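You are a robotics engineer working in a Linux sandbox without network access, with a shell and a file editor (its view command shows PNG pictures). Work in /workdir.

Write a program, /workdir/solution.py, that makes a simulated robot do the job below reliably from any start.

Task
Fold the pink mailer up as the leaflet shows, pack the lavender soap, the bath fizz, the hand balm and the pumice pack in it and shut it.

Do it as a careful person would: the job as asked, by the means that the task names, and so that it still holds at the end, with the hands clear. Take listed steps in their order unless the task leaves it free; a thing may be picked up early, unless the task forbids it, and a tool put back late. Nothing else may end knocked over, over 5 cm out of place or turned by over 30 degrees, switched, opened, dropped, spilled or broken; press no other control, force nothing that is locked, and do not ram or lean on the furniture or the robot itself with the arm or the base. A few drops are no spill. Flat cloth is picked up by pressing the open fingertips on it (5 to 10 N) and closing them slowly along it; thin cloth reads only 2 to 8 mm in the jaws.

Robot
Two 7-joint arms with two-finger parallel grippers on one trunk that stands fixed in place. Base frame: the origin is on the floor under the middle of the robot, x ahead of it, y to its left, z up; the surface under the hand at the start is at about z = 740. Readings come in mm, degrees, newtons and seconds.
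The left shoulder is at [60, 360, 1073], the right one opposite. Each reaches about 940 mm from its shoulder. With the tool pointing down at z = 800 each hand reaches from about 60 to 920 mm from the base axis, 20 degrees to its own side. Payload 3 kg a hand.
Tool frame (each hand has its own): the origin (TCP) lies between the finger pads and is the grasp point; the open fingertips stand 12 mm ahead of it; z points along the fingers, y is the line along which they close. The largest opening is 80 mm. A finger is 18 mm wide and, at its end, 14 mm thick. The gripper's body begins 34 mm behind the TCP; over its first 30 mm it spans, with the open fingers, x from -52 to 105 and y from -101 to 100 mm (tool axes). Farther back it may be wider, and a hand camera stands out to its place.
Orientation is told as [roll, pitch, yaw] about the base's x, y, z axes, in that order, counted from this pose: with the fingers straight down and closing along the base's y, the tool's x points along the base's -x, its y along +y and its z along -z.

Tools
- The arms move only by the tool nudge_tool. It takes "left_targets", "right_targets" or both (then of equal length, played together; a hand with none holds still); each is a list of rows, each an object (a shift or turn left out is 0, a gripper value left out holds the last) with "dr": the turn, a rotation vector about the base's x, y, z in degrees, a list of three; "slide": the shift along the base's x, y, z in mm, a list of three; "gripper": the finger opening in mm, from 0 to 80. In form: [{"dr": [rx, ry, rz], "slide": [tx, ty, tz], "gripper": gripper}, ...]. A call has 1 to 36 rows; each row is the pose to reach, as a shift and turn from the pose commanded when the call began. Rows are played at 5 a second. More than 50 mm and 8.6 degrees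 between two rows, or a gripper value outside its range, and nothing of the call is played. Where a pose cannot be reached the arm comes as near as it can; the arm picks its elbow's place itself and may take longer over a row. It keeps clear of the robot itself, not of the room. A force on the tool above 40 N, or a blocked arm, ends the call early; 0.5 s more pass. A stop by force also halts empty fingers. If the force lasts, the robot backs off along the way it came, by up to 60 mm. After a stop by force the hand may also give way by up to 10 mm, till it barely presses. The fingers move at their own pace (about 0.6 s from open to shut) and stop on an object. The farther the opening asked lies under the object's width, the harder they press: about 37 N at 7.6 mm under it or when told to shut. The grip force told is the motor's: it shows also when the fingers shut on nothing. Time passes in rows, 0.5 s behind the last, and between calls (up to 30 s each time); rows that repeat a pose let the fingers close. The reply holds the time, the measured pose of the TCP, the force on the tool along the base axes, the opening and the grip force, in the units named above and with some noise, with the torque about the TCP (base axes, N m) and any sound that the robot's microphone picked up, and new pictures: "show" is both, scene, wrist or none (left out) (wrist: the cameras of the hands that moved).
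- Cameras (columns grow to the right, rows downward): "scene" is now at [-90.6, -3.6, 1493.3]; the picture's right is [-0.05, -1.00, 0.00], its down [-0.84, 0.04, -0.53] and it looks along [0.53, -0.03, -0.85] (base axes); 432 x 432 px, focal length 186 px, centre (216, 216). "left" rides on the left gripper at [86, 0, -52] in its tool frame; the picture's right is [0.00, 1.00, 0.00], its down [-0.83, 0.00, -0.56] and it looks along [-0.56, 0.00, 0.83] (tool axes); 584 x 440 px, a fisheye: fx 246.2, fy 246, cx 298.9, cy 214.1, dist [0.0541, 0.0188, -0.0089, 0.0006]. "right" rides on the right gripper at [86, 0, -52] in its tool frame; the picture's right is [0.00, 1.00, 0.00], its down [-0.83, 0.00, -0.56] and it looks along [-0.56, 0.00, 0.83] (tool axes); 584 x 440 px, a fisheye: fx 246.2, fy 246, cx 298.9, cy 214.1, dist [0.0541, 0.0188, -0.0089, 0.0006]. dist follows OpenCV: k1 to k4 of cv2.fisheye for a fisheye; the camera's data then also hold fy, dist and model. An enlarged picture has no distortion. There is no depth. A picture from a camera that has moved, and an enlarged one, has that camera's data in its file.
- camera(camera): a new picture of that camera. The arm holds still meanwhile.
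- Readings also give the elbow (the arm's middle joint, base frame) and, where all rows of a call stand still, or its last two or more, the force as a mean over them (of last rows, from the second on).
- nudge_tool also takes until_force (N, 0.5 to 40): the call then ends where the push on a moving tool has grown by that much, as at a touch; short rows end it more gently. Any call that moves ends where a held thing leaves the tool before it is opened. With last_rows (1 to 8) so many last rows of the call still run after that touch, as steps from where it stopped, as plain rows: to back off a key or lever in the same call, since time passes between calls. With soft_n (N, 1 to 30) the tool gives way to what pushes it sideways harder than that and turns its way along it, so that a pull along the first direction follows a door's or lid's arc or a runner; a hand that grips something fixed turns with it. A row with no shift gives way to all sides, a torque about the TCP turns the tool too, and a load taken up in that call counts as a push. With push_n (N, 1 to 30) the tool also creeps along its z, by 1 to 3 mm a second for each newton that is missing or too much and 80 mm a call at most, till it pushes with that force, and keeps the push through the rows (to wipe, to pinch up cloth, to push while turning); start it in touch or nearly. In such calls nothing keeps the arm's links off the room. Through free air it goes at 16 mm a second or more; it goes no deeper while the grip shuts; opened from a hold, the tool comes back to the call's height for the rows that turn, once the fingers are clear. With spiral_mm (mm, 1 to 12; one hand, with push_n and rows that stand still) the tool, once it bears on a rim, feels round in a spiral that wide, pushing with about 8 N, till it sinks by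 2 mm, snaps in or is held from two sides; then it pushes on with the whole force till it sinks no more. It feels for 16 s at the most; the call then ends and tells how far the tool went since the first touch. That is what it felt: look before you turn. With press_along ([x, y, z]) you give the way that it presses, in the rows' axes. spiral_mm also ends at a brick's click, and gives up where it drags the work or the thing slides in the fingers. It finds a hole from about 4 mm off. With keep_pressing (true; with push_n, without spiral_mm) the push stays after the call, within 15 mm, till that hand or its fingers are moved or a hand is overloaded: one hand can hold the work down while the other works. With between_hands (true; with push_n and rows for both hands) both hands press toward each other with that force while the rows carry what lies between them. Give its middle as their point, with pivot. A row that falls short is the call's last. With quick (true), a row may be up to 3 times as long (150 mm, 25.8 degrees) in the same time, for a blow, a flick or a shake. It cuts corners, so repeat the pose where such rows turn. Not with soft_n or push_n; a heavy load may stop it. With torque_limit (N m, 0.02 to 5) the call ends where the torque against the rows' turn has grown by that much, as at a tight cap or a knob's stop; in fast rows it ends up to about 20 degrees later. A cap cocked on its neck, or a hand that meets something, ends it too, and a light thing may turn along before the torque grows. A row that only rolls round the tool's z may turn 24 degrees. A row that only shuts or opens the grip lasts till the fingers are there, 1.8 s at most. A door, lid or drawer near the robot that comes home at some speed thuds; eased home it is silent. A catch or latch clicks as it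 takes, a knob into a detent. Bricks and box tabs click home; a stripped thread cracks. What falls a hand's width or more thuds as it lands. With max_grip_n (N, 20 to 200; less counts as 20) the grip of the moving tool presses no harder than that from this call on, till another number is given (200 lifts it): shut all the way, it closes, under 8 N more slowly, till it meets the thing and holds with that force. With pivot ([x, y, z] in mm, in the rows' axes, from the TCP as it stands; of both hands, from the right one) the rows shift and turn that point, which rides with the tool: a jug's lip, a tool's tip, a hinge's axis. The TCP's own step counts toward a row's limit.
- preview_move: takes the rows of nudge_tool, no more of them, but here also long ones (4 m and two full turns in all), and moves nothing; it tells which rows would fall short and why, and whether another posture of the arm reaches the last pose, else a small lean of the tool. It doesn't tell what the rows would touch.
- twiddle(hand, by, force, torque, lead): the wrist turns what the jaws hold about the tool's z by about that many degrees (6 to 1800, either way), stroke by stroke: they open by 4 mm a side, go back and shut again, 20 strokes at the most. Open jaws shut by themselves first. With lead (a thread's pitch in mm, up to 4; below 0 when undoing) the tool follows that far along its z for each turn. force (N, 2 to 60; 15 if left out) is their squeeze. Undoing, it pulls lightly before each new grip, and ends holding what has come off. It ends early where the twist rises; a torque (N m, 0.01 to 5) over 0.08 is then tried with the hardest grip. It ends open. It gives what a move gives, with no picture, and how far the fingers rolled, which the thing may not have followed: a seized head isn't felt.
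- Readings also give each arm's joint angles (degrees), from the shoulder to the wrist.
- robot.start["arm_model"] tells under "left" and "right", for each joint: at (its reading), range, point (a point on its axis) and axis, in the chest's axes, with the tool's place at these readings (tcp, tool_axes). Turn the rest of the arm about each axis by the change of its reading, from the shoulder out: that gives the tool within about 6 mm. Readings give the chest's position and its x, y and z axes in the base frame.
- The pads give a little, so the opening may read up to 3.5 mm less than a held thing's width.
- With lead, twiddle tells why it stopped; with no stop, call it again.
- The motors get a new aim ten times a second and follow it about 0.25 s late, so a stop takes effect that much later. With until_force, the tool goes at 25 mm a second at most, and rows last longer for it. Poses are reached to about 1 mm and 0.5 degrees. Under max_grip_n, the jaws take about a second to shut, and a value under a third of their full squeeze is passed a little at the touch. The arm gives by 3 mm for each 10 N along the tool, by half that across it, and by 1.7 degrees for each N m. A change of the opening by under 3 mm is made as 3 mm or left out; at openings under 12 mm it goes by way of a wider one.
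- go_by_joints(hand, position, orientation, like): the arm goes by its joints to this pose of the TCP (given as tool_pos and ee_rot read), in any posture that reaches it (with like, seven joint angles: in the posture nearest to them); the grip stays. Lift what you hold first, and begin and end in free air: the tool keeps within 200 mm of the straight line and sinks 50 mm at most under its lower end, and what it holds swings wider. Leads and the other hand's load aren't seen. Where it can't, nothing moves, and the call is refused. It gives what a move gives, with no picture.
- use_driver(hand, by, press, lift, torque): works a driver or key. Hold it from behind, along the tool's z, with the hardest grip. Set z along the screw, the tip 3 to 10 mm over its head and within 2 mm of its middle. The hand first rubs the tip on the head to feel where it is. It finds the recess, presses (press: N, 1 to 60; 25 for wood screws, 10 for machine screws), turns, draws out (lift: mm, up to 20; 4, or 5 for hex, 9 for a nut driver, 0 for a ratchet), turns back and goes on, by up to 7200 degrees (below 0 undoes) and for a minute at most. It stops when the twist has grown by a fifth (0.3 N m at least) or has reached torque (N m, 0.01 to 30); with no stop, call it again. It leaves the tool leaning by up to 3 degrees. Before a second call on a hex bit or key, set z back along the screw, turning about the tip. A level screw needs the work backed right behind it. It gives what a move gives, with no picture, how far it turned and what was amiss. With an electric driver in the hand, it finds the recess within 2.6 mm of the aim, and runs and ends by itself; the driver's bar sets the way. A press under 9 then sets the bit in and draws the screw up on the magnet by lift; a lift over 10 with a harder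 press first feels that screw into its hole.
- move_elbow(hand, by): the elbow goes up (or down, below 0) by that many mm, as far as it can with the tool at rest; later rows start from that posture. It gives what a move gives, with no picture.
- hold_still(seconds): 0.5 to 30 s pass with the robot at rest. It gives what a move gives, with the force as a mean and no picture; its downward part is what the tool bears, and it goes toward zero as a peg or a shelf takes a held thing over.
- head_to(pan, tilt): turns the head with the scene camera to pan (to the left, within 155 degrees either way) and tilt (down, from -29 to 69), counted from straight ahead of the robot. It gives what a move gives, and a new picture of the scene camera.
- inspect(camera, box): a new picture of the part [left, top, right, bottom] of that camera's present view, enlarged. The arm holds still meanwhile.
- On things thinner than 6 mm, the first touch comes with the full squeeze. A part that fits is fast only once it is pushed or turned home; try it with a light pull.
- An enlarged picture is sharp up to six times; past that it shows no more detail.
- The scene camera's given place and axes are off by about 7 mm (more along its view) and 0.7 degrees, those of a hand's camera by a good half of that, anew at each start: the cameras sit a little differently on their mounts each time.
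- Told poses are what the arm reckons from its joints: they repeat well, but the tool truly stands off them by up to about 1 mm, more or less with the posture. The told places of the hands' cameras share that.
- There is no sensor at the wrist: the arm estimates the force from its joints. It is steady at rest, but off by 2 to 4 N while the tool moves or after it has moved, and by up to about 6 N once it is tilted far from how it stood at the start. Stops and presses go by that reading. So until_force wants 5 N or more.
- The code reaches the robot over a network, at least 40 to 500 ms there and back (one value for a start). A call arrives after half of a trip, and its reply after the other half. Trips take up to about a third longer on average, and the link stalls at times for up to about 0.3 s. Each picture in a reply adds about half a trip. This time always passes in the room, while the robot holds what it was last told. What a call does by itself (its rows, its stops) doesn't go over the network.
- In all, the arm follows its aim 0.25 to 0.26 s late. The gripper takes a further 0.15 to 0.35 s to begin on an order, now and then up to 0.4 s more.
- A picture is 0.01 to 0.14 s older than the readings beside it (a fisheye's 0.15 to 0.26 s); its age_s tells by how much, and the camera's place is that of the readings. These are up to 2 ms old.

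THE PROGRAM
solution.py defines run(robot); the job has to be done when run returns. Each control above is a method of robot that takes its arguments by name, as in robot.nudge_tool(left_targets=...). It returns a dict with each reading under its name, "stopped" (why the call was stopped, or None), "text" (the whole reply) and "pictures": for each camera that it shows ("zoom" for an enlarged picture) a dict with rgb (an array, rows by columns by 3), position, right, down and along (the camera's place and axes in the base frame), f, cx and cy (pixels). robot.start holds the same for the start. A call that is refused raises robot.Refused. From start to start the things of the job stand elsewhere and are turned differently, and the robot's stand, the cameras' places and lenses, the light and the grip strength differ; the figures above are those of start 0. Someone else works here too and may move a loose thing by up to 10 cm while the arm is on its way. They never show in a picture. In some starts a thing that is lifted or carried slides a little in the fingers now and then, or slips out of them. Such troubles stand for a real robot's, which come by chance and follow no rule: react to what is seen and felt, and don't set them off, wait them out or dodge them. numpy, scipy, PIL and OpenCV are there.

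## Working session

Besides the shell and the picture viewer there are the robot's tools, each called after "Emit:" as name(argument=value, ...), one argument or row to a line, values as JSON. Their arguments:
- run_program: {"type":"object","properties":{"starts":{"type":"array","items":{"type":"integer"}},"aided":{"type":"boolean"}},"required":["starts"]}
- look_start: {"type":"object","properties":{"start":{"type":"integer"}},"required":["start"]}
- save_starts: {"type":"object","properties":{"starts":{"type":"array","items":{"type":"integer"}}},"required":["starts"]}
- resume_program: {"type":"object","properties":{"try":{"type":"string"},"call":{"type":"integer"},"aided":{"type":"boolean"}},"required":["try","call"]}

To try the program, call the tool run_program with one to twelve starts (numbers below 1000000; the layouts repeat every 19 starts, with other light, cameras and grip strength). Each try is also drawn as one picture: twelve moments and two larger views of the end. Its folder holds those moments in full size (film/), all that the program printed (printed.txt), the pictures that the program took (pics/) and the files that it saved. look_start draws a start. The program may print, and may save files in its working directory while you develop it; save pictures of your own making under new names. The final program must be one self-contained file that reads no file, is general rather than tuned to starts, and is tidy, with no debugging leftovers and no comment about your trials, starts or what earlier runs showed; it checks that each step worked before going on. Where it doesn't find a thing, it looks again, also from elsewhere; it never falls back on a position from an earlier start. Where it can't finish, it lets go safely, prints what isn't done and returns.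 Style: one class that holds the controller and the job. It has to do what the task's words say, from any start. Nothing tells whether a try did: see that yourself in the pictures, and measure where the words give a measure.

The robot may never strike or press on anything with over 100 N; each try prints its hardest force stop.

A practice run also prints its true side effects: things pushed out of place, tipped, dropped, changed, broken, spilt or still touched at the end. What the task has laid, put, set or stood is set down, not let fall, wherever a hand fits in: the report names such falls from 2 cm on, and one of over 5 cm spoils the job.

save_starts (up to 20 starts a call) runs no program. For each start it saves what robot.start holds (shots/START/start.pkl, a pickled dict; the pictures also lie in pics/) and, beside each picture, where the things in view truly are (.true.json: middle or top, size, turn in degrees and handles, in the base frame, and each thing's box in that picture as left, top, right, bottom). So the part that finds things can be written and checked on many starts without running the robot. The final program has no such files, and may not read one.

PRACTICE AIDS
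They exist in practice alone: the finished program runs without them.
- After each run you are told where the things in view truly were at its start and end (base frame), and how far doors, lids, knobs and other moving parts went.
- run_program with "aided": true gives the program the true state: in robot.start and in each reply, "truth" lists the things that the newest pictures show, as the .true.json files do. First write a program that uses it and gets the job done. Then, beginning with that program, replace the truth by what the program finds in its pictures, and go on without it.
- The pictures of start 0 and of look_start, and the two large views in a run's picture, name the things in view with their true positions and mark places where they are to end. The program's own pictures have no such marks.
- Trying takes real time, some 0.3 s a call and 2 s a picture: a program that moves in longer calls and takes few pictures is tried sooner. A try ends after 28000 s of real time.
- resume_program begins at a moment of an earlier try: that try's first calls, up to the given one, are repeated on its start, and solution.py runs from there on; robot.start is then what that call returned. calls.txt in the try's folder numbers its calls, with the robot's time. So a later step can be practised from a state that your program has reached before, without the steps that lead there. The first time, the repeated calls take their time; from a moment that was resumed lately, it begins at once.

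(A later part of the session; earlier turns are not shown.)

```bash
cd /workdir && sed -n 1,330p src/d_job.py
```

```text
    # The gifts

    def best_grip(self, name, quarters=range(4)):
        """Of the ways to take a gift, the clearest of the leaflet and the other gifts: merit, yaw, width."""
        x, y, yaw = self.gifts[name]
        side, grips = 1 if y > 0 else -1, []
        for quarter in quarters:
            angle, width = wrap(yaw + 90 * quarter + 50 * side) - 50 * side, GIFTS[name][1 - quarter % 2]
            M = on_table(x, y, angle)
            body = moved(M, [(-115, 0, 0), (55, 0, 0), *itertools.product((-28, 28), (-103, 103), (0,))])
            fingers = moved(M, list(itertools.product((-9, 9), (-width / 2 - 26, width / 2 + 26), (0,))))
            gaps = [(np.abs(moved(np.linalg.inv(on_table(*place)), fingers)[:, :2]) - np.divide(GIFTS[other][:2], 2))
                    .max(1).min() for other, place in self.gifts.items() if other != name]
            if -170 < angle * side < 72:
                clearance = min(self.room(body).min(), 15) + 3 * min([3, *gaps])
                strain = abs(angle + 20 * side) / 40 + max(300 - elbow_room(x, y, angle)[1], 0)
                grips.append((clearance - strain - 14 * (quarter % 2), angle, width))
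        return max(grips)

    def pick(self, name, quarters, offset=0):
        """Lifts a gift a little, held this far from its middle toward the camera; returns hand, yaw and width."""
        hand = 'left' if self.gifts[name][1] > 0 else 'right'
        _, yaw, width = self.best_grip(name, quarters)
        x, y, lie = self.gifts.pop(name)
        lean, _ = elbow_room(x, y, yaw)
        above = upright(min(x, 600), y, 130, yaw, lean)
        self.play({hand: [(above, min(width + 20, 80)), upright(x, y, 90, yaw, lean)]})
        found = self.spot([self.snap(hand)], name)
        need(found is not None and np.linalg.norm(found[:2] - (x, y)) < 25, f'the {name} is no longer there')
        twist = wrap(2 * (found[2] - lie)) / 2
        need(abs(twist) < 15, f'the {name} has been turned')
        yaw += twist
        taking = upright(*found[:2] - offset * np.array([cos(yaw), sin(yaw)]), 7 + abs(lean) / 15, yaw, lean)
        self.play({hand: [frame(25 * UP) @ taking]})
        need(not self.play({hand: [taking]}, step=5, until_force=10), 'the fingers met something')
        need(abs(self.grip(hand, 0, force=20) - width) < 5, f'the {name} is not between the fingers')
        self.picked_at[hand] = taking
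        self.rise(hand, 28)
        return hand, yaw, width

    def release(self, hand, by):
        del self.picked_at[hand]
        self.grip(hand, min(self.reply[hand + '_width'] + by, 80))

    def set_aside(self, name):
        """Moves a gift well to the side, where it lies lengthwise and within easy reach."""
        hand, yaw, width = self.pick(name, range(4))
        spots = [(x, 470 * SIDE[hand]) for x in (520, 615, 425, 710) if x > self.edge + 60]
        others = [gift[:2] for gift in self.gifts.values()]
        x, y = max(spots, key=lambda spot: min([92, *(np.linalg.norm(other - spot) for other in others)]))
        start, spin = self.picked_at[hand], (0 if width == GIFTS[name][1] else -90 * SIDE[hand]) - yaw
        a, b, _ = moved(start, (0, 0, 12))

        def carried(x, y, lift, spin):
            return frame((x - a, y - b, lift)) @ about((a, b, 0), UP, spin) @ start

        self.play({hand: [carried(min(a, x + 50), (b + y) / 2, 28, spin / 2),
                          *(carried(x, y, lift, spin) for lift in (28, 8, 0))]})
        self.release(hand, 18)
        self.rise(hand, 83)
        self.gifts[name] = np.array([x, y, 0.])

    def clear_table(self):
        """Gets the gifts out of the way of the card and the hands."""
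        self.find_gifts(*GIFTS)
        waiting = [name for name, (x, y, _) in self.gifts.items()
                   if x < 410 or abs(y) < 400 or abs(y - self.place[1]) < 320]
        while waiting:
            name = max(waiting, key=lambda name: min(self.best_grip(name)[0], 18))
            waiting.remove(name)
            self.set_aside(name)
        self.home()
        self.look(learn=True)

    def packed(self, name):
        """Whether the last look saw this gift inside the box."""
        inside = plane(np.arange(-85, 86, 3), np.arange(-45, 46, 3), GIFT_HEIGHT * (1 + SLOTS[name][1]))
        inside = moved(on_table(*self.place), inside)
        area = max(sample(self.coloured(view, name), project(view, inside)).sum() * 9 for view in self.views)
        return area > .25 * GIFTS[name][0] * GIFTS[name][1]

    def pack(self, name):
        if name not in self.gifts:
            if self.packed(name):
                return
            self.find_gifts(name)
        if elbow_room(*self.gifts[name])[0]:
            self.set_aside(name)
        x, layer = SLOTS[name]
        hand, *_ = self.pick(name, (0, 2), offset=(9, 13)[layer])
        self.mirror(SIDE[hand])
        x, height = x * self.sign, (16, 29)[layer]
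        way = (-250, -25, 35), (-150, -22, 36), (-140, -20, 78), (x, -14, 78), (x, -5, height + 14)
        self.move(hand, *map(pointing, way))
        self.move(hand, pointing((x, -4, height)), step=5, until_force=8)
        self.release(hand, 7)
        self.move(hand, *map(pointing, [(x, -6, height + 15), (x, -20, 85), (-200, -25, 110)]))
        self.home(hand)
        self.look()
        need(self.packed(name), f'the {name} is not in the box')

    # The flat card

    def take_stock(self):
        self.home()
        self.scene = self.view('scene', self.robot.head_to(pan=0, tilt=52)['pictures']['scene'])
        self.survey()
        self.look(learn=True)
        self.stand(LOOKOUTS[1])
        self.glance(learn=True)
        self.home()

    def route(self):
        """The mirror sign and the places by which the card gets before the robot, its lid to one side."""
        rim = np.array([(sign * x, y, 0) for sign in (1, -1) for x, y in (
            (224, 9), (221, 47), (160, 150), (143, 92), (137, 188), (84, 245), (66, 263), (20, 263),
            (143, -92), (118, -106), (50, -109))])
        best = -np.inf
        for sign, nearer, dx, dy, early in itertools.product(
                (1, -1), (0, 20, 40, 55), (0, -30, -60, -90, 30), (0, -60, 60), (0, -.3, .3, -.5)):
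            spin = wrap(90 - 90 * sign - self.place[2])
            if abs(spin) > 125:
                continue
            goal = np.array([max(self.edge + 135, 455) - nearer, -70 * sign, self.place[2] + spin])
            middle = (self.place + goal) / 2 + (dx, dy, early * spin)
            path = np.r_[np.linspace(self.place, middle, 7), np.linspace(middle, goal, 7)[1:]]
            x, y, yaw = path[1:].T[..., None]
            xs, ys = x + cos(yaw) * rim[:, 0] - sin(yaw) * rim[:, 1], y + sin(yaw) * rim[:, 0] + cos(yaw) * rim[:, 1]
            clear = np.minimum(np.minimum(self.room(np.stack([xs, ys], -1)), xs - 160).min(1), 30)
            support = min((x - 45 * sin(yaw) - self.edge).min(), 80)
            detour = abs(dx) + abs(dy) + 100 * abs(early) + nearer
            merit = clear.min() + clear.mean() + .5 * support - .15 * abs(spin) - .03 * detour
            if merit > best:
                best, chosen = merit, (sign, path)
        return chosen

    def lay_out(self):
        """Slides the card round with a fingertip in each of the notches beside the lid."""
        sign, path = self.route()
        way = 1 if sin(path[[0, -1], 2].mean()) > 0 else -1
        floor = dict.fromkeys(SIDE, 0)

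        def notches(*stations):
            paths = {hand: [] for hand in SIDE}
            for hand, (place, height, gap) in itertools.product(SIDE, stations):
                M, end = on_table(*place), way * SIDE[hand]
                normals = np.array([[.502 * end, .865], [.839 * end, -.544]])
                tip = np.linalg.solve(normals, np.add((151.2, 30.3), gap) + np.abs(normals @ M[:2, :2].T) @ (9, 14))
                paths[hand].append((upright(*moved(M, (*tip, 0))[:2], floor[hand] + height), 0))
            return paths

        self.play(notches((path[0], 100, 8)))
        self.glance(learn=True)
        path += np.linspace(self.place - path[0], 0, len(path))
        self.play(notches((path[0], 30, 8), (path[0], 7, 8)))
        floor = {hand: self.feel_table(hand) for hand in SIDE}
        self.play(notches((path[0], 1.3, 8), (path[0], 1.3, 1.5)), step=3)
        self.play(notches(*((place, 1.3, 1.5) for place in path[1:])), step=11)
        self.play(notches((path[-1], 1.5, 5), (path[-1], 20, 8), (path[-1], 60, 8)))
        self.place = path[-1]
        self.home()
        self.look(learn=True)
        self.mirror(sign)
        need((np.abs(self.place - path[-1]) < (25, 30, 8)).all(), 'the card did not follow the fingers')

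    # The walls

    @staticmethod
    def pressing(y, z, yaw=6):
        """The wide open hand bearing on the card from the lid's side."""
        return about((-10, y, 0), UP, yaw) @ leaning(-10, y, z, 26, -1, (0, 0, 12))

    @staticmethod
    def behind_front(angle, radius=47):
        """The fingers behind the front wall; as it goes over, the wrist leans away from the other one."""
        y, z = -51.6 - radius * cos(angle) - HALF * sin(angle), HALF + radius * sin(angle) - HALF * cos(angle)
        return about((48, y, z), Y_AXIS, np.interp(angle, (50, 95), (0, 16))) @ leaning(34, y, z, 38)

    def hold_down(self):
        need(self.touch(self.holder), 'the card was not felt')
        self.rise(self.holder, -7)

    def prise_base(self):
        """Tips the base up by the card's front edge, with a fingertip that starts on the table."""
        def flank(y, z, tilt):
            return pointing((-28, y, z), (0, sin(tilt), -cos(tilt)), -X_AXIS, (0, 14, 12))

        def edge(angle, out=0):
            radius = np.interp(angle, (0, 25, 58), (156, 153, 143)) + out
            height = radius * sin(angle)
            return flank(51.6 - radius * cos(angle), floor + height, min(1.8 * height, 20 + .45 * height, 52))

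        hand = self.worker
        self.move(hand, flank(-140, 90, 3), flank(-118, 8, 0))
        floor = self.feel_table(hand) - .1
        self.hold_down()
        self.move(hand, flank(-114, floor + 1, 0), flank(-113, floor, 0), edge(0), edge(0), step=4)
        self.move(hand, *map(edge, np.r_[0:5.1:.5, 6:28.1:1.5, 31:59:3]), step=8)
        self.move(hand, *(edge(angle, .4 * (58 - angle)) for angle in range(53, 22, -5)), flank(-150, 70, 30))
        self.slip(5)

    def get_under_front(self):
        """Creases the back hinge by tipping the base up, and lays it down again with a finger under the front wall."""
        def beneath(angle):
            return leaning(34, 51.6 - 134 * cos(angle), 134 * sin(angle), min(55, 25 + .9 * angle))

        holder, worker = self.holder, self.worker
        self.move(worker, (leaning(-28, -130, 170, 10), 0))
        self.by_joints(holder, self.placed(self.pressing(100, 185)), ELBOW_OUT)
        self.glance(learn=not self.doubt)
        front, back = self.folds['front'], self.folds['back']
        self.expect('base', 0)
        self.expect('front', 45, 50)
        self.expect('back', 50, 45)
        self.other_shapes = [{'base': (angle, 4), 'back': (angle, 4)} for angle in range(8, 41, 5)]
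        self.move(holder, (self.pressing(66, 160), 80), self.pressing(70, 14))
        if back < 12 and front < 20:
            self.prise_base()
        else:
            self.hold_down()
        self.move(worker, leaning(34, -150, 70, 20), leaning(34, -130, 27, 35), leaning(34, -82, 27, 35))
        if front < 50:
            self.move(worker, *map(beneath, [*range(15, 56, 5), *range(50, 19, -5)]))
        self.move(holder, self.pressing(70, 14), self.pressing(70, 50), self.pressing(2, 60, 0), step=10)
        self.slip(3)
        self.together({holder: [self.pressing(3, 20, 0), self.pressing(4, 1.7, 0)],
                       worker: [self.behind_front(50, 44), self.behind_front(45, 44)]}, step=4, retries=0)
        self.slip(-2)

    def crease(self, hand, wall, force):
        """Presses down a wall that is folded far over, so that it will spring back to upright."""
        def lacking():
            return force - self.reply[hand + '_wrist_force'][2]

        for _ in range(3):
            self.rise(hand, -np.clip(lacking() / 1.7, 0, 9), step=3)
        need(lacking() < 12, f'the {wall} wall is not under the fingers')

    def pin_front(self):
        """Folds the front wall far over, with pauses for the card to settle, and pins the card by it."""
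        for angles in ((45, 55, 65, 75), (85, 95, 105), (115, 125, 135, 139)):
            self.move(self.worker, *map(self.behind_front, angles), step=5, retries=0)
        self.crease(self.worker, 'front', 31)
        self.move(self.holder, self.pressing(14, 20, 0), self.pressing(60, 100))
        self.crease(self.worker, 'front', 26)
        self.elbow_up(self.holder)
        self.slip(2)
        for end in '+-':
            self.expect('front ear' + end, -14)

    def raise_back(self):
        """Lifts the lid from beneath, and folds the back wall far over.

        The hand lies low until its body has passed the tuck's edge, which would buckle the lid.
        """
        def finger(y, z, tilt):
            return leaning(32, y, z, tilt, -1)

        def behind(angle):
            radius, tilt = np.interp(angle, (85, 131), (49, 53)), np.interp(angle, (85, 131), (38, 36))
            y, z = 51.6 + radius * cos(angle) + HALF * sin(angle), HALF + radius * sin(angle) - HALF * cos(angle)
            return finger(y, z, tilt)

        hand = self.holder
        self.expect('lid', -5, 15)
        self.move(hand, finger(200, 130, 26), (finger(300, 138, 28), 0), finger(295, 44, 28), finger(243, 39, 30))
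        self.move(hand, finger(222, 96, 50), finger(190, 142, 56), finger(156, 170, 60), finger(120, 185, 62),
                  finger(88, 192, 64), step=15)
        self.move(hand, finger(80, 140, 64), finger(73, 94, 62), finger(77, 58, 42), behind(85), step=15)
        self.move(hand, *map(behind, (92, 100, 108, 116, 122, 127, 131)))
        self.crease(hand, 'back', 24)
        self.wait(5)
        self.move(hand, *map(behind, range(130, 69, -10)), finger(130, 70, 45), finger(220, 120, 30))

    def raise_walls(self):
        if self.folds['back'] < 50:
            self.get_under_front()
            self.pin_front()
            self.raise_back()
            self.move(self.worker, *map(self.behind_front, range(140, 69, -10)), leaning(20, -110, 100, 20))
            self.slip(15)
            self.home()
            self.look()
        need(self.folds['front'] > 70 and self.folds['back'] > 50, 'the walls do not stand')

    def take_front(self):
        if self.held != 'front wall':
            angle = min(self.folds['front'], 87)
            self.move(self.holder, (frame(-25 * Y_AXIS) @ on_front(250, angle, -110), 34),
                      frame(-15 * Y_AXIS) @ on_front(125, angle), on_front(70, angle), on_front(27, angle))
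            self.pinch(self.holder, 'front wall')

    def free_front(self):
        self.grip(self.holder, 36)
        self.held = None
        self.move(self.holder, on_front(115))

    def turn_round(self):
        """Carries the mailer by its front wall to the middle of the table, its lid away from the robot."""
        behind, spin = self.room([(680, y) for y in (-110, 0, 110)]).min(), wrap(-90 - self.place[2])
        goal = np.array([min(max(470, self.edge + 90), 470 + behind), 0, self.place[2] + spin])
        self.stand(LOOKOUTS[2], [self.worker])
        self.take_front()
        stations = [(self.place, 47), (self.place + .7 * spin * UP, 47), (goal, 47), (goal, 34), (goal, 26)]
        self.play({self.holder: [on_table(*place) @ self.mirrored(on_front(height)) for place, height in stations]})
        self.place = goal
        self.expect('front', 88, 6)
        self.expect('back', self.folds['back'], 10)
        self.home(self.worker)
        self.glance()
        need((np.abs(self.place - goal) < (15, 15, 8)).all(), 'the mailer did not come along')

    # The sides

    def check_ear(self, name):
        self.glance()
        need(self.folds[name] > 60 or self.seen(name) < .4, f'the {name[:-1]} has sprung back')
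        self.expect(name, 85, 6)

    def steady_front(self):
        if not self.held:
            self.take_front()
            self.glance()

    def push_ear(self, sweep):
        self.move(self.worker, *sweep, step=12)
        lag, _ = difference(self.pose(self.worker), self.aim[self.worker])
        need(np.linalg.norm(lag) < 6, 'the ear is jammed')
```

```bash
cd /workdir && sed -n 331,615p src/d_job.py; cat src/z_dev.py; cat mk.sh exp.sh
```

```text
    def fold_front_ear(self):
        hand = self.worker
        self.steady_front()
        self.expect('front ear' + self.end, 60, 50)
        self.move(hand, (one_finger(131, -80, 150), 80), one_finger(131, -80, 22))
        self.push_ear(ear_sweep(-1, 22, 0, [*((angle, 36) for angle in range(0, 106, 15)),
                                            (120, 30), (135, 26), (150, 28), (160, 35), (166, 43)]))
        self.move(hand, *ear_sweep(-1, 22, 0, [(angle, 38) for angle in range(155, 70, -20)]),
                  one_finger(135, -25, 22), one_finger(150, -25, 100), step=25)
        self.check_ear('front ear' + self.end)

    def fold_back_ear(self):
        """Hooks the ear out from under the wing with the hand lying low, then folds it far over."""
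        def low(x, y, z, gap):
            return pointing((x, y - gap / 2, z), (-cos(30), 0, -sin(30)), UP), gap

        def sweep(*stations):
            return [frame(.6 * slack * Y_AXIS) @ pose for pose in ear_sweep(1, 26, 20, stations)]

        hand = self.worker
        self.steady_front()
        slack = np.clip(90 - self.folds['back'], 0, 25)
        self.expect('back', self.folds['back'], 8)
        self.expect('back ear' + self.end, 60, 50)
        self.move(hand, *(low(x, 62 + .8 * slack, z, 80) for x, z in ((200, 70), (190, 26), (130, 26))))
        self.move(hand, low(128, 42, 26, 80), low(120, 25, 26, 60), low(106, 19, 26, 44), low(92, 18, 26, 40), step=12)
        self.move(hand, low(135, 18, 26, 40), low(190, 18, 70, 40), one_finger(150, 10, 120, 10))
        self.move(hand, (one_finger(150, 18, 90, 20), 80), one_finger(150, 22 + 1.3 * slack, 26, 20))
        self.push_ear(sweep((55, 34), (75, 33), (90, 32), (105, 31), (120, 31), (135, 32), (150, 34)))
        self.wait(3)
        self.move(hand, *sweep(*((angle, 33) for angle in (130, 110, 90, 72))),
                  one_finger(135, 18, 26, 20), one_finger(150, 10, 100, 20), step=25)
        self.check_ear('back ear' + self.end)

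    def take_lid(self):
        back, lid = self.folds['back'], self.folds['lid']
        self.move(self.holder, (on_front(190, x=-150), 56), *(on_lid(back, lid, out) for out in (70, 15, 0)))
        self.pinch(self.holder, 'lid')

    def steady_lid(self):
        """Holds the lid, and the back wall with it, upright."""
        if self.held == 'front wall':
            self.free_front()
            self.glance()
        if not self.held:
            self.take_lid()
            self.move(self.holder, on_lid(90, 5), on_lid(90, 5), on_lid(90, 5, down=3), on_lid(90, -4, down=3), step=15)
            self.expect('back', 90, 6)
            self.expect('lid', -3, 6)
            self.glance()

    def free_lid(self):
        self.move(self.holder, on_lid(90, -1))
        self.grip(self.holder, 56)
        self.held = None
        self.move(self.holder, on_lid(90, -1, 70))
        self.elbow_up(self.holder)
        self.move(self.holder, on_front(195, x=-190))

    def lift_side(self, pivot, tip):
        """Tips the mailer about its far end, so that a finger gets under the side flap, and raises that."""
        holder, worker, held = self.holder, self.worker, self.local(self.aim[self.holder])

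        def tipped(angle):
            return frame(.4 * angle * UP) @ about((-pivot, 0, 0), Y_AXIS, -angle) @ held

        self.together({holder: [tipped(tip)] * 2, worker: [at_side(250, 120, 45), at_side(240, 54, 45)]})
        self.move(worker, at_side(196, 54, 45))
        self.together({holder: [tipped(10), tipped(5), held],
                       worker: [at_side(196, 57, 45), at_side(190, 62, 45), at_side(178, 66, 42)]}, step=15)
        self.move(worker, at_side(149, 88, 25), at_side(116, 97, 8), at_side(100, 96, 0, 26), at_side(82, 92, 0, 50),
                  step=14)
        self.move(worker, at_side(55, 76, 0, 50), at_side(55, 46, 0, 50, 0), step=14)

    def raise_side(self, pivot, tip):
        """Gets the side's outer wall upright, with the inner one rolled over it and both between the fingers."""
        end = self.end
        curled = self.folds['top' + end] + self.folds['inner' + end] > 70
        self.other_shapes = [{'outer' + end: (outer, 25), 'top' + end: (top, 6), 'inner' + end: (inner, 25),
                              'front': (84, 6), 'back': (82, 10), 'lid': (-2, 8)}
                             for outer, top, inner in ((50, 50, 65), (45, 20, 25), (20, 0, 0))]
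        for name in ('front ear', 'back ear', 'outer', 'top', 'inner'):
            self.expect(name + end, 90)
        if not curled:
            return self.lift_side(pivot, tip)
        hand = self.worker
        self.move(hand, at_side(130, 160, 25, 80, 0), at_side(88, 130, 25, 80, 0), at_side(88, 76, 25, 80, 0))
        self.move(hand, at_side(68, 70, 25, 66, 0), at_side(58, 62, 25, 52, 0), at_side(55, 46, 0, 50, 0), step=8)

    def latch_side(self):
        """Rolls the inner wall down, pinches it to the outer one and presses till its tab clicks home.

        A tight pinch guides the tab well but hinders the press, so several are tried.
        """
        def astride(x, z, gap=0):
            return pointing((x, -10, z)), gap

        hand, self.clicks, seated = self.worker, 0, 15.1
        self.move(hand, at_side(62, 31, 0, 40, 0), at_side(74, 22, 0, 27, 0), step=7)
        self.move(hand, astride(93, 15, 26), astride(93, 15.5, 10), astride(94, 16.5), *[astride(95, 17.5)] * 2,
                  step=3, max_grip_n=200)
        need(self.reply[hand + '_width'] > 5, 'the side is not between the fingers')
        for gap, depth in ((0, 7), (0, 5), (9.7, 6), (0, 6), (10.5, 6), (0, 5)):
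            if gap:
                self.move(hand, *[astride(95, 17.5, 14)] * 2, *[astride(95, 17.5, gap)] * 3)
            self.move(hand, astride(95, 17.5, gap), *[astride(95, depth, gap)] * 3, step=2.5, max_grip_n=20)
            self.move(hand, *[astride(95, depth, 16)] * 3)
            self.move(hand, *[astride(95, 9, 16)] * 2, step=2.5)
            if self.clicks and self.tip_height(hand) < seated:
                break
            seated += .6 * bool(self.clicks)
            self.move(hand, astride(95, 17, 16), astride(95, 17), *[astride(95, 18)] * 3, step=4, max_grip_n=200)
        self.move(hand, astride(95, 17, 30), astride(95, 25, 30), astride(95, 75, 30), pointing((100, -25, 110)))

    def check_side(self):
        """A side that isn't latched springs open."""
        self.expect('front', 88.5)
        self.expect('back', 90)
        self.expect('lid', -2, 8)
        self.home()
        self.look()
        need(self.latched(), 'the side has sprung open')

    def latched(self):
        return self.folds['outer' + self.end] > 78

    def first_side(self):
        if not self.latched():
            self.steady_lid()
            self.raise_side(143, 15)
            self.move(self.holder, on_lid(90, 4), on_lid(90, 4, down=2))
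            self.latch_side()
            self.free_lid()
            self.check_side()
        self.mirror(-self.sign)

    def second_side(self):
        if not self.latched():
            self.take_front()
            self.raise_side(100, 17)
            self.latch_side()
            self.free_front()
            self.check_side()

    # The lid

    def squeeze_wing(self, opening):
        """Sweeps a wing round with the rear finger, and squeezes it against the lid."""
        hand, squeezing = self.worker, about((86.9, 51.6, 0), UP, 4) @ on_wing(58, 51.6)
        self.expect('wing' + self.end, 65, 60)
        self.move(hand, (on_wing(200, 107.6, 150), 44), on_wing(150, 107.6), on_wing(115, 107.6))
        self.move(hand, on_wing(115, 59.6), on_wing(104, 49.6), on_wing(88, 48.6), on_wing(58, 48.6), step=14)
        self.move(hand, (on_wing(58, 48.6), 24), (squeezing, opening), squeezing, squeezing)

    def free_wing(self):
        self.move(self.worker, (on_wing(58, 48.6), 44), *(on_wing(x, 46.6) for x in (60, 80, 104)),
                  on_wing(150, 46.6, 130), on_wing(190, 46.6, 190))

    def bend_tuck(self):
        def finger(x, y, z):
            return pointing((x, y, z), (sin(20), 0, -cos(20)), -X_AXIS)

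        def behind(angle):
            y, z = 51.6 - 47 * sin(angle) + HALF * cos(angle), 160.5 + 47 * cos(angle) + HALF * sin(angle)
            return finger(25, y + 14 * np.clip(5 * cos(angle), -1, 1), z)

        hand = self.holder
        self.move(hand, (finger(-150, 50, 250), 0), finger(25, 86, 245), finger(25, 80, 207))
        self.move(hand, *map(behind, [*range(0, 106, 15), 112]), step=15)
        self.move(hand, *map(behind, (95, 75, 55)), finger(10, 25, 240), finger(-120, 25, 250))

    def fold_flaps(self):
        """Creases the wings and the tuck; the first wing, kept in the grip, steadies the lid meanwhile."""
        self.mirror(1)
        self.expect('tuck', 55)
        self.take_lid()
        self.move(self.holder, on_lid(90, 0))
        self.squeeze_wing(0)
        self.free_lid()
        self.mirror(-1)
        self.squeeze_wing(8)
        self.wait(2)
        self.free_wing()
        self.mirror(1)
        self.bend_tuck()
        self.free_wing()
        self.home()
        self.look()
        need(min(self.folds['wing+'], self.folds['wing-']) > 80, 'a wing has sprung back')
        for angle in range(0, 31, 3):
            need(np.count_nonzero(self.sharpness('tuck', angle) > .35) < 45, 'the tuck has sprung back')

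    def tuck_in(self):
        """Leads the lid down with one finger and curls the tuck in with the other; the second hand backs the box."""
        def curling(lid, tuck, tilt, gap, radius=30, lift=0):
            slope = lid + tuck
            y = 51.6 - 99.7 * sin(lid) - radius * sin(slope) + HALF * cos(slope)
            z = 59.2 + 99.7 * cos(lid) + radius * cos(slope) + HALF * sin(slope) + lift
            z += 14 * cos(slope) / sin(slope) if slope < 90 + tilt else 0
            return pointing((-30, y, z), (0, sin(tilt), -cos(tilt)), -X_AXIS, (0, -gap / 2, 12)), gap

        def backing(y, z=48, x=10, tilt=38):
            return leaning(x, y, z, tilt, -1, (-9, 0, 12)), 80

        hand, backer = self.holder, self.worker
        self.expect('wing+', 100)
        self.expect('wing-', 100)
        self.expect('lid', 45, 50)
        self.expect('tuck', 65, 30)
        self.together({hand: [curling(-3, 54, 0, 60, 20, 50), curling(-3, 54, 0, 60, 20, 10)],
                       backer: [backing(70, 200, 260, 10), backing(75, 110, 230)]})
        self.move(hand, curling(-3, 54, 0, 60, 20), curling(5, 66, 0, 60, 24), curling(13, 76, 0, 60, 28), step=8)
        self.move(hand, curling(22, 85, 0, 56), curling(30, 92, 0, 50), step=8)
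        self.move(hand, curling(38, 96, 8, 42), step=8)
        self.move(backer, backing(75, 52, 150), backing(70, 50), backing(58), backing(51), step=25)
        self.move(hand, curling(45, 104, 10, 40), curling(51, 115, 12, 38, 32), step=5)
        self.move(hand, curling(58, 115, 19, 38, 32), curling(62, 113, 23, 38, 32), step=5)
        self.move(hand, curling(68, 107, 29, 40, 29), step=5)
        self.move(backer, backing(70, 50), backing(85, 70, 200), step=25)

    def shut(self):
        def on_top(lid, tilt, down=0):
            y, z = 51.6 - 76 * sin(lid) + HALF * cos(lid), 59.2 + 76 * cos(lid) + HALF * sin(lid) - down
            return pointing((-30, y, z), (0, sin(tilt), -cos(tilt)), -X_AXIS, (0, 29, 12)), 58

        self.mirror(1)
        hand = self.holder
        if self.folds['lid'] < 58:
            need(self.folds['lid'] < 20, 'the tuck is outside the box')
            self.tuck_in()
        else:
            self.move(hand, on_top(68, 28, -80))
        self.move(hand, on_top(68, 28), on_top(68, 28), on_top(74, 20), on_top(81, 10), on_top(87, 0),
                  step=6, until_force=25)
        self.move(hand, on_top(90, 0, 8), step=2, until_force=20)
        self.wait(3)
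        pressed_to = self.tip_height(hand)
        self.rise(hand, 60, step=10)
        self.home()
        self.expect('lid', 70, 25)
        self.expect('tuck', 88)
        self.look()
        need(pressed_to < 60.5 and self.folds['lid'] > 78, 'the lid is not down')

    # The whole job

    def insist(self, what, step, tries=5):
        """Tries a step a few times. Each step starts and ends with the mailer freshly seen."""
        for attempt in range(tries):
            try:
                if attempt and self.place.any():
                    self.look()
                step()
                return True
            except (RuntimeError, self.robot.Refused) as trouble:
                print(f'Could not {what}: {trouble}')
                self.let_go()
        return False

    def steps_of_job(self):
        return [('find the mailer', self.take_stock),
                ('put the gifts aside', self.clear_table, 14),
                ('lay the card out', self.lay_out),
                ('raise the front and back walls', self.raise_walls, 8),
                ('turn the mailer round', self.turn_round),
                ('fold in the first front ear', self.fold_front_ear),
                ('fold in the first back ear', self.fold_back_ear),
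                ('fold up the first side', self.first_side),
                ('fold in the second front ear', self.fold_front_ear),
                ('fold in the second back ear', self.fold_back_ear),
                ('fold up the second side', self.second_side),
                *((f'pack the {name}', partial(self.pack, name), 10) for name in GIFTS),
                ('crease the wings and the tuck', self.fold_flaps),
                ('shut the lid', self.shut)]

    def run(self):
        steps = self.steps_of_job()
        while steps and self.insist(*steps[0]):
            del steps[0]
        left = '; '.join(step[0] for step in steps)
        print(f'Not done: {left}' if left else 'The mailer is folded, packed and shut.')


def run(robot):
    MailerPacker(robot).run()


# ---- development only ----
import pickle, sys, base64, time
TN={'front wall':'front','back wall':'back','lid':'lid','tuck flap':'tuck'}
for a_,b_ in (('left','-'),('right','+')):
    TN.update({a_+' outer wall':'outer'+b_,a_+' wall top':'top'+b_,a_+' inner wall':'inner'+b_,a_+' front ear':'front ear'+b_,a_+' back ear':'back ear'+b_,a_+' lid wing':'wing'+b_})
SHORT={'base':'B'}|{n:(''.join(w[0] for w in n.split())+n[-1] if ' ' in n else n[:2]+n[-1] if n[-1] in '+-' else n[:2]) for n in NAMES[1:]}
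def true_state(t):
    folds={TN[k]:v['now'] for k,v in t.items() if k in TN}; m=t.get('pink mailer')
    if m is None: return None,folds
    c=np.array(m['centre'][:2],float); yaws=[]
    for n,a in (('front wall',0),('back wall',0),('lid',0),('left outer wall',90),('right outer wall',90)):
        if n in t: ax=t[n]['axis']; yaws.append((np.degrees(np.arctan2(ax[1],ax[0]))+a-m['yaw']+90)%180-90)
    yaw=m['yaw']+(np.clip(np.mean(yaws),-.5,.5) if yaws else 0); R=turn(UP,yaw)[:2,:2]; cs=[c]
    for n,p in {'back wall':(0,51.6),'front wall':(0,-51.6),'left outer wall':(-98.3,0),'right outer wall':(98.3,0)}.items():
        if n in t: cs.append(t[n]['pivot'][:2]-R@p)
    return np.array([*np.mean(cs,0),yaw]),folds
def ints(v): return '['+' '.join('%.0f'%x for x in v)+']'
class Proxy:
    def __init__(s,robot): s.r=robot; s.start=robot.start; s.Refused=robot.Refused; s.calls=0; s.truth={}; s.pics=[]; s.t=0; s.notes=[]
    def __getattr__(s,n):
        def call(**k):
            s.calls+=1; r=getattr(s.r,n)(**k); t={x['name'].replace('pink mailer ',''):x for x in r.get('truth',[])}
            if n in('camera','inspect','head_to'): s.truth.update(t); s.pics+=[(k.get('camera','scene'),p) for p in r['pictures'].values()]
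            else: s.truth=t; s.pics=[]; s.t=r.get('time',s.t)
            if n=='move_elbow': log('  elbow',k['hand'],ints(r[k['hand']+'_joint angles']),r['stopped'],[l for l in r['text'].split('\n') if not l.startswith(('time','left_','right_','chest','head pan','left joints allow','right joints allow','stops so far'))])
            if n=='go_by_joints': log('  tidied',k['hand'],ints(r[k['hand']+'_joint angles']),r['stopped'] or '',*[l for l in r['text'].split('\n') if not l.startswith(('time','left_','right_','chest','head pan','left joints allow','right joints allow','stops so far'))])
            return r
        return call
LOG=open('log.txt','w',buffering=1)
def log(*a): print(*a,file=LOG)
def both(*a): log(*a); sys.stdout.write(' '.join(map(str,a))+'\n')
def packed_pics(pics): return [(c,dict(p,rgb=cv2.imencode('.png',p['rgb'])[1])) for c,p in pics]
STATE=('mounts','trust','beige','gifts','place','folds','doubt','other_shapes','sign','held','edge','leaflet')
HELP=False; RESUME=None
class Dev(MailerPacker):
    n=0
    def where(s):
        f=sys._getframe(2)
        while f.f_code.co_name in('send','play','together','move','rise','grip','pinch','stand','feel_table','hold_down','fit','look','glance','touch','release','<lambda>'): f=f.f_back
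        return '%s:%d'%(f.f_code.co_name,f.f_lineno)
    def state(s): return pickle.loads(pickle.dumps({k:getattr(s,k) for k in STATE if hasattr(s,k)}))
    def send(s,rows,options):
        try: return super().send(rows,options)
        finally:
            tp,tf=true_state(s.robot.truth); R=turn(UP,s.place[2]); out='%3d t%.0f %s'%(s.robot.calls,s.robot.t,s.where())
            for h in rows:
                tip=moved(s.local(s.pose(h)),(0,0,12)); out+=' %s[%.0f %.0f %.1f] F%s w%.1f'%(h[0].upper(),*tip,ints(R.T@s.reply[h+'_wrist_force']*[s.sign,1,1]),s.reply[h+'_width'])
                q=s.reply[h+'_joint angles']
                if abs(q[2])>70 or s.where().startswith('pin_front'): out+=' q'+ints(q[:3])
            if tp is not None:
                m=s.robot.truth['pink mailer']; out+=' box'+ints([*(R.T[:2,:2]@(tp-s.place)[:2]*[s.sign,1]),m['centre'][2]-741,wrap(tp[2]-s.place[2])*s.sign])
            out+=' '+' '.join('%s%.0f'%(SHORT[k]+'=',v) for k,v in tf.items() if abs(v)>2.5 and not(abs(v-90)<2.5 and k[-1] in'+-' and 'wing' not in k))
            note=[l for l in s.reply['text'].split('\n') if not l.startswith(('time','left_','right_','chest','head pan','left joints allow','right joints allow','stops so far'))]
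            note=' | '.join(note); log(out,'TOUCH' if 'as was asked' in note else ('NOTE '+note[:260] if note else ''))
            if note and 'as was asked' not in note and note!='heard: click': log('    q',ints(s.reply['left_joint angles']),ints(s.reply['right_joint angles']))
    def fit(s,reach,least,learn):
        prior=s.state(); s.robot.pics=[]; t0=time.process_time(); ok=super().fit(reach,least,learn); tp,tf=true_state(s.robot.truth); s.n+=1; w=s.where()
        pickle.dump(dict(prior=prior,args=(reach,least,learn),truth=s.robot.truth,pics=packed_pics(s.robot.pics),where=w),open('f%02d_%s.pkl'%(s.n,w.split(':')[0]),'wb'))
        out='# f%02d %s ok=%d seen %.2f n%d cpu%.1f at%s'%(s.n,w,ok,s.seen(),len(s.hits),time.process_time()-t0,ints(s.place)); bad=not ok
        if tp is not None:
            e=s.place-tp; e[2]=wrap(e[2]); out+=' err[%.1f %.1f %.1f]'%tuple(e); bad|=(np.abs(e)>((9,9,3) if learn else (5,5,3))).any()
        out+=' '+' '.join('%s=%.0f/%s(%.1f)'%(SHORT[k],s.folds[k],'%.0f'%tf[k] if k in tf else '?',s.seen(k)) for k in prior['doubt'])
        wrong=[k for k in prior['doubt'] if k in tf and abs(tf[k]-s.folds[k])>12 and 'ear' not in k]
        if HELP and tp is not None and (bad or wrong) and (ok or s.place.any()) and np.linalg.norm((tp-prior['place'])[:2])<reach*1.5:
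            s.place=s.place-e; s.folds.update({k:tf[k] for k in prior['doubt'] if k in tf}); s.doubt={k:min(d,6) for k,d in s.doubt.items()}; ok=True; both(out,'HELPED')
        else: log(out)
        return ok
    def spot(s,views,name):
        g=super().spot(views,name); t=s.robot.truth.get(name)
        log('  spot',name,None if g is None else ints(g),'' if t is None else 'true'+ints([*t['centre'],t['yaw'],t.get('tilt',0)]))
        return g
    def packed(s,name):
        ok=super().packed(name); t=s.robot.truth.get(name); tp,_=true_state(s.robot.truth)
        log('  packed',name,ok,'' if t is None or tp is None else ints([*moved(np.linalg.inv(on_table(*tp)),t['centre']),(t['yaw']-tp[2])%180-90,t.get('tilt',0)])); return ok
    def survey(s):
        super().survey(); log('edge',s.edge,'leaflet',ints(s.leaflet.ravel()))
    def route(s):
        r=super().route(); log('route',r[0],ints(r[1][0]),ints(r[1][6]),ints(r[1][-1])); return r
    def insist(s,what,step,*a):
        k=[w[0] for w in MailerPacker.steps_of_job(s)].index(what); pickle.dump(dict(s.state(),step=k,call=s.robot.calls),open('s%02d.pkl'%k,'wb'))
        log('== %d %s call %d t=%.0f'%(k,what,s.robot.calls,s.robot.t))
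        def logged():
            try: step()
            except Exception as e: log('!! FAILED',what,repr(e)); raise
        return super().insist(what,logged,*a)
    def steps_of_job(s):
        steps=super().steps_of_job()
        if RESUME:
            st=pickle.loads(base64.b64decode(RESUME)); s.__dict__.update({k:st[k] for k in STATE if k in st}); s.mirror(s.sign); s.scene=s.snap('scene'); steps=steps[st['step']:]
        return steps[:LAST] if not RESUME else steps
LAST=99
def run(robot):
    p=Proxy(robot); Dev(p).run(); log('== end call %d t=%.0f'%(p.calls,p.t)); print('t=%.0f'%p.t)
# sh mk.sh [final]
cat src/a_head.py src/b_move.py src/c_see.py src/d_job.py > solution.py
[ "$1" = final ] || cat src/z_dev.py >> solution.py
# sh exp.sh RUNDIR sKK expfile : solution = sources + dev tail + experiment with the state of that step
cat src/a_head.py src/b_move.py src/c_see.py src/d_job.py src/z_dev.py > solution.py
echo "STATE0='$(base64 -w0 runs/$1/$2.pkl)'" >> solution.py
cat >> solution.py <<'EOP'
def setup(robot):
    p=Proxy(robot); s=Dev(p); st=pickle.loads(base64.b64decode(STATE0)); s.__dict__.update({k:st[k] for k in STATE if k in st}); s.mirror(s.sign)
    p.truth={x['name'].replace('pink mailer ',''):x for x in robot.start.get('truth',[])}
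    return s
EOP
cat $3 >> solution.py
```

```bash
cd /workdir && cat dev/p110.py; ls dev/p110; ls runs | tail -30
```

```text
exec(open('/workdir/dev/refit.py').read())
import json
from PIL import Image
def pic(n,D='/workdir/dev/p110/'):
    f=glob.glob(D+'%03d_*.png'%n)[0]; p={k:np.array(v) if isinstance(v,list) else v for k,v in json.load(open(f[:-4]+'.json')).items()}; p['rgb']=np.array(Image.open(f).convert('RGB')); return p
class R: start={h+k:[0,0,0] for h in SIDE for k in('_ee_rot','_tool_pos')}
v=MailerPacker(R)
def feed(n): v.zoom=lambda *a: v.view('scene',pic(n)); v.snap=lambda h: v.view(h,pic(n+1+(h=='right')))
def fit(n,*a):
    feed(n); ok=v.fit(*a); print(n,ok,'%.2f'%v.seen(),ints(v.place),{k:round(x) for k,x in v.folds.items() if x}); return ok
def shapes():
    v.expect('base',0); v.expect('front',45,50); v.expect('back',50,45)
    v.other_shapes=[{'base':(a,4),'back':(a,4)} for a in range(8,41,5)]
v.scene=v.view('scene',pic(2)); v.hunt(v.view('scene',pic(4))); fit(5,20,.55,True); fit(11,14,.5,True); fit(68,28,.55,True); fit(73,14,.5,True)
v.place=np.array([455,70,180.]); fit(88,28,.55,True); fit(94,14,.5,True); shapes(); v.slip(6)
fit(129,28,.48,False); fit(135,14,.25,False); shapes(); v.slip(6); print(ints(v.place))
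pickle.dump({k:getattr(v,k) for k in STATE if hasattr(v,k)}|{'sign':-1},open('/workdir/runs/090_start110/s03.pkl','wb'))
fit(163,28,.48,False); v.hunt(v.view('scene',pic(167))); print('hunt',ints(v.place)); fit(168,20,.48,False)
000_left.json
000_left.png
000_right.json
000_right.png
000_scene.json
000_scene.png
002_scene.json
002_scene.png
004_scene.json
004_scene.png
005_zoom.json
005_zoom.png
006_left.json
006_left.png
007_right.json
007_right.png
011_zoom.json
011_zoom.png
012_left.json
012_left.png
013_right.json
013_right.png
017_zoom.json
017_zoom.png
018_zoom.json
018_zoom.png
019_left.json
019_left.png
020_right.json
020_right.png
022_left.json
022_left.png
033_right.json
033_right.png
045_right.json
045_right.png
057_left.json
057_left.png
068_zoom.json
068_zoom.png
069_left.json
069_left.png
070_right.json
070_right.png
073_zoom.json
073_zoom.png
074_left.json
074_left.png
075_right.json
075_right.png
088_zoom.json
088_zoom.png
089_left.json
089_left.png
090_right.json
090_right.png
094_zoom.json
094_zoom.png
095_left.json
095_left.png
096_right.json
096_right.png
129_zoom.json
129_zoom.png
130_left.json
130_left.png
131_right.json
131_right.png
135_zoom.json
135_zoom.png
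136_left.json
136_left.png
137_right.json
137_right.png
163_zoom.json
163_zoom.png
164_left.json
164_left.png
165_right.json
165_right.png
167_scene.json
167_scene.png
168_zoom.json
168_zoom.png
169_left.json
169_left.png
170_right.json
170_right.png
172_scene.json
172_scene.png
173_zoom.json
173_zoom.png
174_left.json
174_left.png
175_right.json
175_right.png
177_scene.json
177_scene.png
178_zoom.json
178_zoom.png
179_left.json
179_left.png
084_start89
084_start90
084_start91
084_start92
084_start93
084_start94
084_start95
084_start96
084_start97
084_start98
084_start99
085_start90
086_start80
087_start87
088_start87
089_start87
090_start100
090_start101
090_start102
090_start103
090_start104
090_start105
090_start106
090_start107
090_start108
090_start109
090_start110
090_start111
091_start110
092_start110
```

```bash
cd /workdir && ls runs/091_start110 runs/092_start110 runs/090_start110; cat runs/091_start110/log.txt; echo ------; cat runs/092_start110/log.txt; echo -----; cat runs/090_start110/printed.txt; ls -t dev | head -20
```

```text
runs/090_start110:
calls.txt
film
film.png
pics
printed.txt
s03.pkl
solution.py

runs/091_start110:
calls.txt
film
film.png
log.txt
printed.txt
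solution.py

runs/092_start110:
calls.txt
film
film.png
log.txt
printed.txt
solution.py
  1 t204 run:1485 L[33 -72 42.5] F[-0 -3 -5] w0.0 box[-1 -6 1 0] fr=82 ba=15 
  2 t206 run:1485 L[34 -48 46.4] F[0 -3 -2] w0.0 box[-1 -5 0 1] fr=110 ba=15 
  3 t208 run:1485 L[34 -25 34.5] F[0 -7 3] w0.0 box[-1 -4 0 1] fr=138 ba=15 fe-=-5 fe+=-5 
------
-----
Could not raise the front and back walls: stopped in row 5 (right hand): the force on the tool passed its limit at 40 N (the readings are from after the stop); the commanded pose is now the measured one
Could not raise the front and back walls: the front wall is not under the fingers
Could not raise the front and back walls: the mailer is not to be seen
Could not raise the front and back walls: the mailer is not to be seen
Could not raise the front and back walls: the mailer is not to be seen
Could not raise the front and back walls: the mailer is not to be seen
Could not raise the front and back walls: the mailer is not to be seen
Could not raise the front and back walls: the mailer is not to be seen
Not done: raise the front and back walls; turn the mailer round; fold in the first front ear; fold in the first back ear; fold up the first side; fold in the second front ear; fold in the second back ear; fold up the second side; pack the lavender soap; pack the bath fizz; pack the hand balm; pack the pumice pack; crease the wings and the tuck; shut the lid
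e10.py
p110.py
p110
v110.png
src_090
solution_090.py
e9.py
v76.png
t7.py
t6.py
src_084
src_081
src_078
src_076
src_069
src_061
v90.png
solution_084.py
refit.py
mock.py
```

```bash
cd /workdir && sed -n 85,170p runs/090_start110/calls.txt | cut -c1-220
```

```text
85 121.2 s nudge_tool
86 123.1 s nudge_tool
87 131.1 s nudge_tool
88 131.9 s nudge_tool
89 134.7 s nudge_tool
90 138.6 s nudge_tool
91 142.5 s nudge_tool
92 145.8 s nudge_tool
93 149.7 s nudge_tool
94 151.8 s nudge_tool
95 153.5 s nudge_tool
96 154.8 s nudge_tool
97 156.2 s nudge_tool
98 157.9 s nudge_tool
99 159.4 s nudge_tool
100 163.7 s go_by_joints
101 164.6 s nudge_tool
102 166.1 s nudge_tool
103 168.6 s nudge_tool
104 171.7 s nudge_tool
105 171.9 s inspect
106 172.1 s camera
107 172.4 s camera
108 179.3 s nudge_tool
109 183.0 s go_by_joints
110 183.2 s inspect
111 183.4 s camera
112 183.7 s camera
113 185.7 s nudge_tool
114 187.8 s nudge_tool
115 188.7 s nudge_tool
116 190.8 s nudge_tool
117 194.7 s nudge_tool
118 198.0 s nudge_tool
119 201.8 s nudge_tool
120 203.9 s nudge_tool
121 206.4 s nudge_tool
122 208.5 s nudge_tool
123 209.8 s nudge_tool
124 211.1 s nudge_tool
125 212.3 s nudge_tool
126 214.4 s nudge_tool
127 215.9 s nudge_tool
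128 218.4 s nudge_tool
129 221.6 s nudge_tool
130 222.5 s nudge_tool
131 224.0 s nudge_tool
132 225.7 s nudge_tool
133 228.8 s nudge_tool
134 229.0 s inspect
135 229.2 s camera
136 229.5 s camera
137 236.3 s nudge_tool
138 236.5 s camera
139 237.7 s inspect
140 237.9 s camera
141 238.2 s camera
142 244.5 s nudge_tool
143 244.7 s camera
144 245.5 s inspect
145 245.8 s camera
146 246.1 s camera
147 253.9 s nudge_tool
148 254.1 s camera
149 255.2 s inspect
150 255.5 s camera
151 255.8 s camera
152 262.2 s nudge_tool
153 262.4 s camera
154 263.6 s inspect
155 263.9 s camera
156 264.2 s camera
157 269.9 s nudge_tool
158 271.9 s nudge_tool
159 272.1 s inspect
160 272.4 s camera
161 272.7 s camera
162 277.7 s nudge_tool
163 277.9 s camera
164 278.8 s inspect
165 279.1 s camera
166 279.4 s camera
167 286.4 s nudge_tool
168 286.6 s camera
169 287.5 s inspect
170 287.8 s camera
```

```bash
cd /workdir && cat dev/e10.py; cat runs/092_start110/calls.txt | tail -5; cat runs/091_start110/calls.txt | tail -5; tail -12 runs/091_start110/solution.py | cut -c1-200; cat runs/091_start110/printed.txt runs/092_start110/printed.txt
```

```text
def run(robot):
    s=setup(robot); s.mirror(-1); h=s.holder
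    r=s.reply; R=turn(UP,s.place[2]); tp,tf=true_state(s.robot.truth)
    print('H',np.round(moved(s.local(s.pose(h)),(0,0,12)),1),'F',ints(R.T@r[h+'_wrist_force']),'W',np.round(moved(s.local(s.pose(s.worker)),(0,0,12)),1),'F',ints(R.T@r[s.worker+'_wrist_force']),'fr',tf.get('front'),'ba',tf.get('back'),ints(R.T[:2,:2]@(tp-s.place)[:2]),s.robot.truth['pink mailer']['centre'][2])
    print(r['text'])
117 194.7 s nudge_tool
118 198.0 s nudge_tool
119 201.9 s nudge_tool
120 204.0 s nudge_tool
121 205.6 s nudge_tool
118 198.0 s nudge_tool
119 201.9 s nudge_tool
120 204.0 s nudge_tool
121 205.9 s nudge_tool
122 208.0 s nudge_tool
    p.truth={x['name'].replace('pink mailer ',''):x for x in robot.start.get('truth',[])}
    return s
def run(robot):
    s=setup(robot); h=s.holder; s.mirror(-1); h=s.holder
    def show(tag):
        r=s.reply; R=turn(UP,s.place[2]); tp,tf=true_state(s.robot.truth)
        print(tag,'H',np.round(moved(s.local(s.pose(h)),(0,0,12)),1),'F',ints(R.T@r[h+'_wrist_force']),'W',np.round(moved(s.local(s.pose(s.worker)),(0,0,12)),1),'F',ints(R.T@r[s.worker+'_wrist_force']
    show('start')
    for angles in ([45,55,65,75],[85,95,105],[115,125,135,139]):
        try: s.move(s.worker,*map(s.behind_front,angles),step=5,retries=0)
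        except RuntimeError as e: print(e)
        show(angles[-1])
start H [-9.8 -0.4  7.2] F [2 -1 15] W [ 33.4 -92.2  26.7] F [1 0 -1] fr 50.6 ba 14.6 [2 -6] 741.0
75 H [-9.6  0.6  7.2] F [2 0 14] W [ 33.4 -72.   42.5] F [0 -3 -5] fr 82.2 ba 14.8 [1 -6] 742.0
105 H [-9.3  0.9  7.1] F [2 1 14] W [ 33.8 -48.   46.4] F [-0 -3 -2] fr 109.6 ba 14.8 [1 -5] 741.0
139 H [-8.7  1.5  7. ] F [2 1 14] W [ 33.8 -25.4  34.5] F [-0 -7 3] fr 137.5 ba 15.1 [1 -4] 741.0
H [-9.3  1.7  8.2] F [2 1 2] W [ 33.1 -63.9  47. ] F [0 -1 -3] fr 75.2 ba 16.4 [2 8] 742.0
time: 205.6
left_tool_pos: [493.0, 110.3, 796.2]
left_ee_rot: [-18.4, -36.4, -80.2]
left_wrist_force: [-0.3, 1.0, -2.8]
left_wrist_torque: [-0.26, -0.01, 0.22]
left_width: 0.0
left_gripper_force: 33.2
left_joint angles: [23.0, 26.1, -1.9, 130.3, 66.7, 45.6, -122.8]
left_elbow: [257.0, 279.1, 1320.0]
right_tool_pos: [446.4, 33.2, 759.0]
right_ee_rot: [-0.1, -25.6, 88.6]
right_wrist_force: [-1.7, -1.0, 2.1]
right_wrist_torque: [0.04, -0.07, 0.11]
right_width: 79.7
right_gripper_force: 0.1
right_joint angles: [20.8, 37.1, 27.7, 127.1, 62.4, 2.6, -109.7]
right_elbow: [278.9, -235.9, 1281.1]
left joints allow a turn about the tool's z of: [90.0, -240.0]
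chest position: [0.0, -0.3, 1072.8]
chest axes: [[1.0, -0.0001, -0.0001], [0.0001, 1.0, 0.0002], [0.0001, -0.0002, 1.0]]
head pan, tilt: [0.1, 52.0]
stops so far: 2, the hardest at 40 N
stopped in row 5 (right hand): the force on the tool passed its limit at 40 N (the readings are from after the stop); the commanded pose is now the measured one
```

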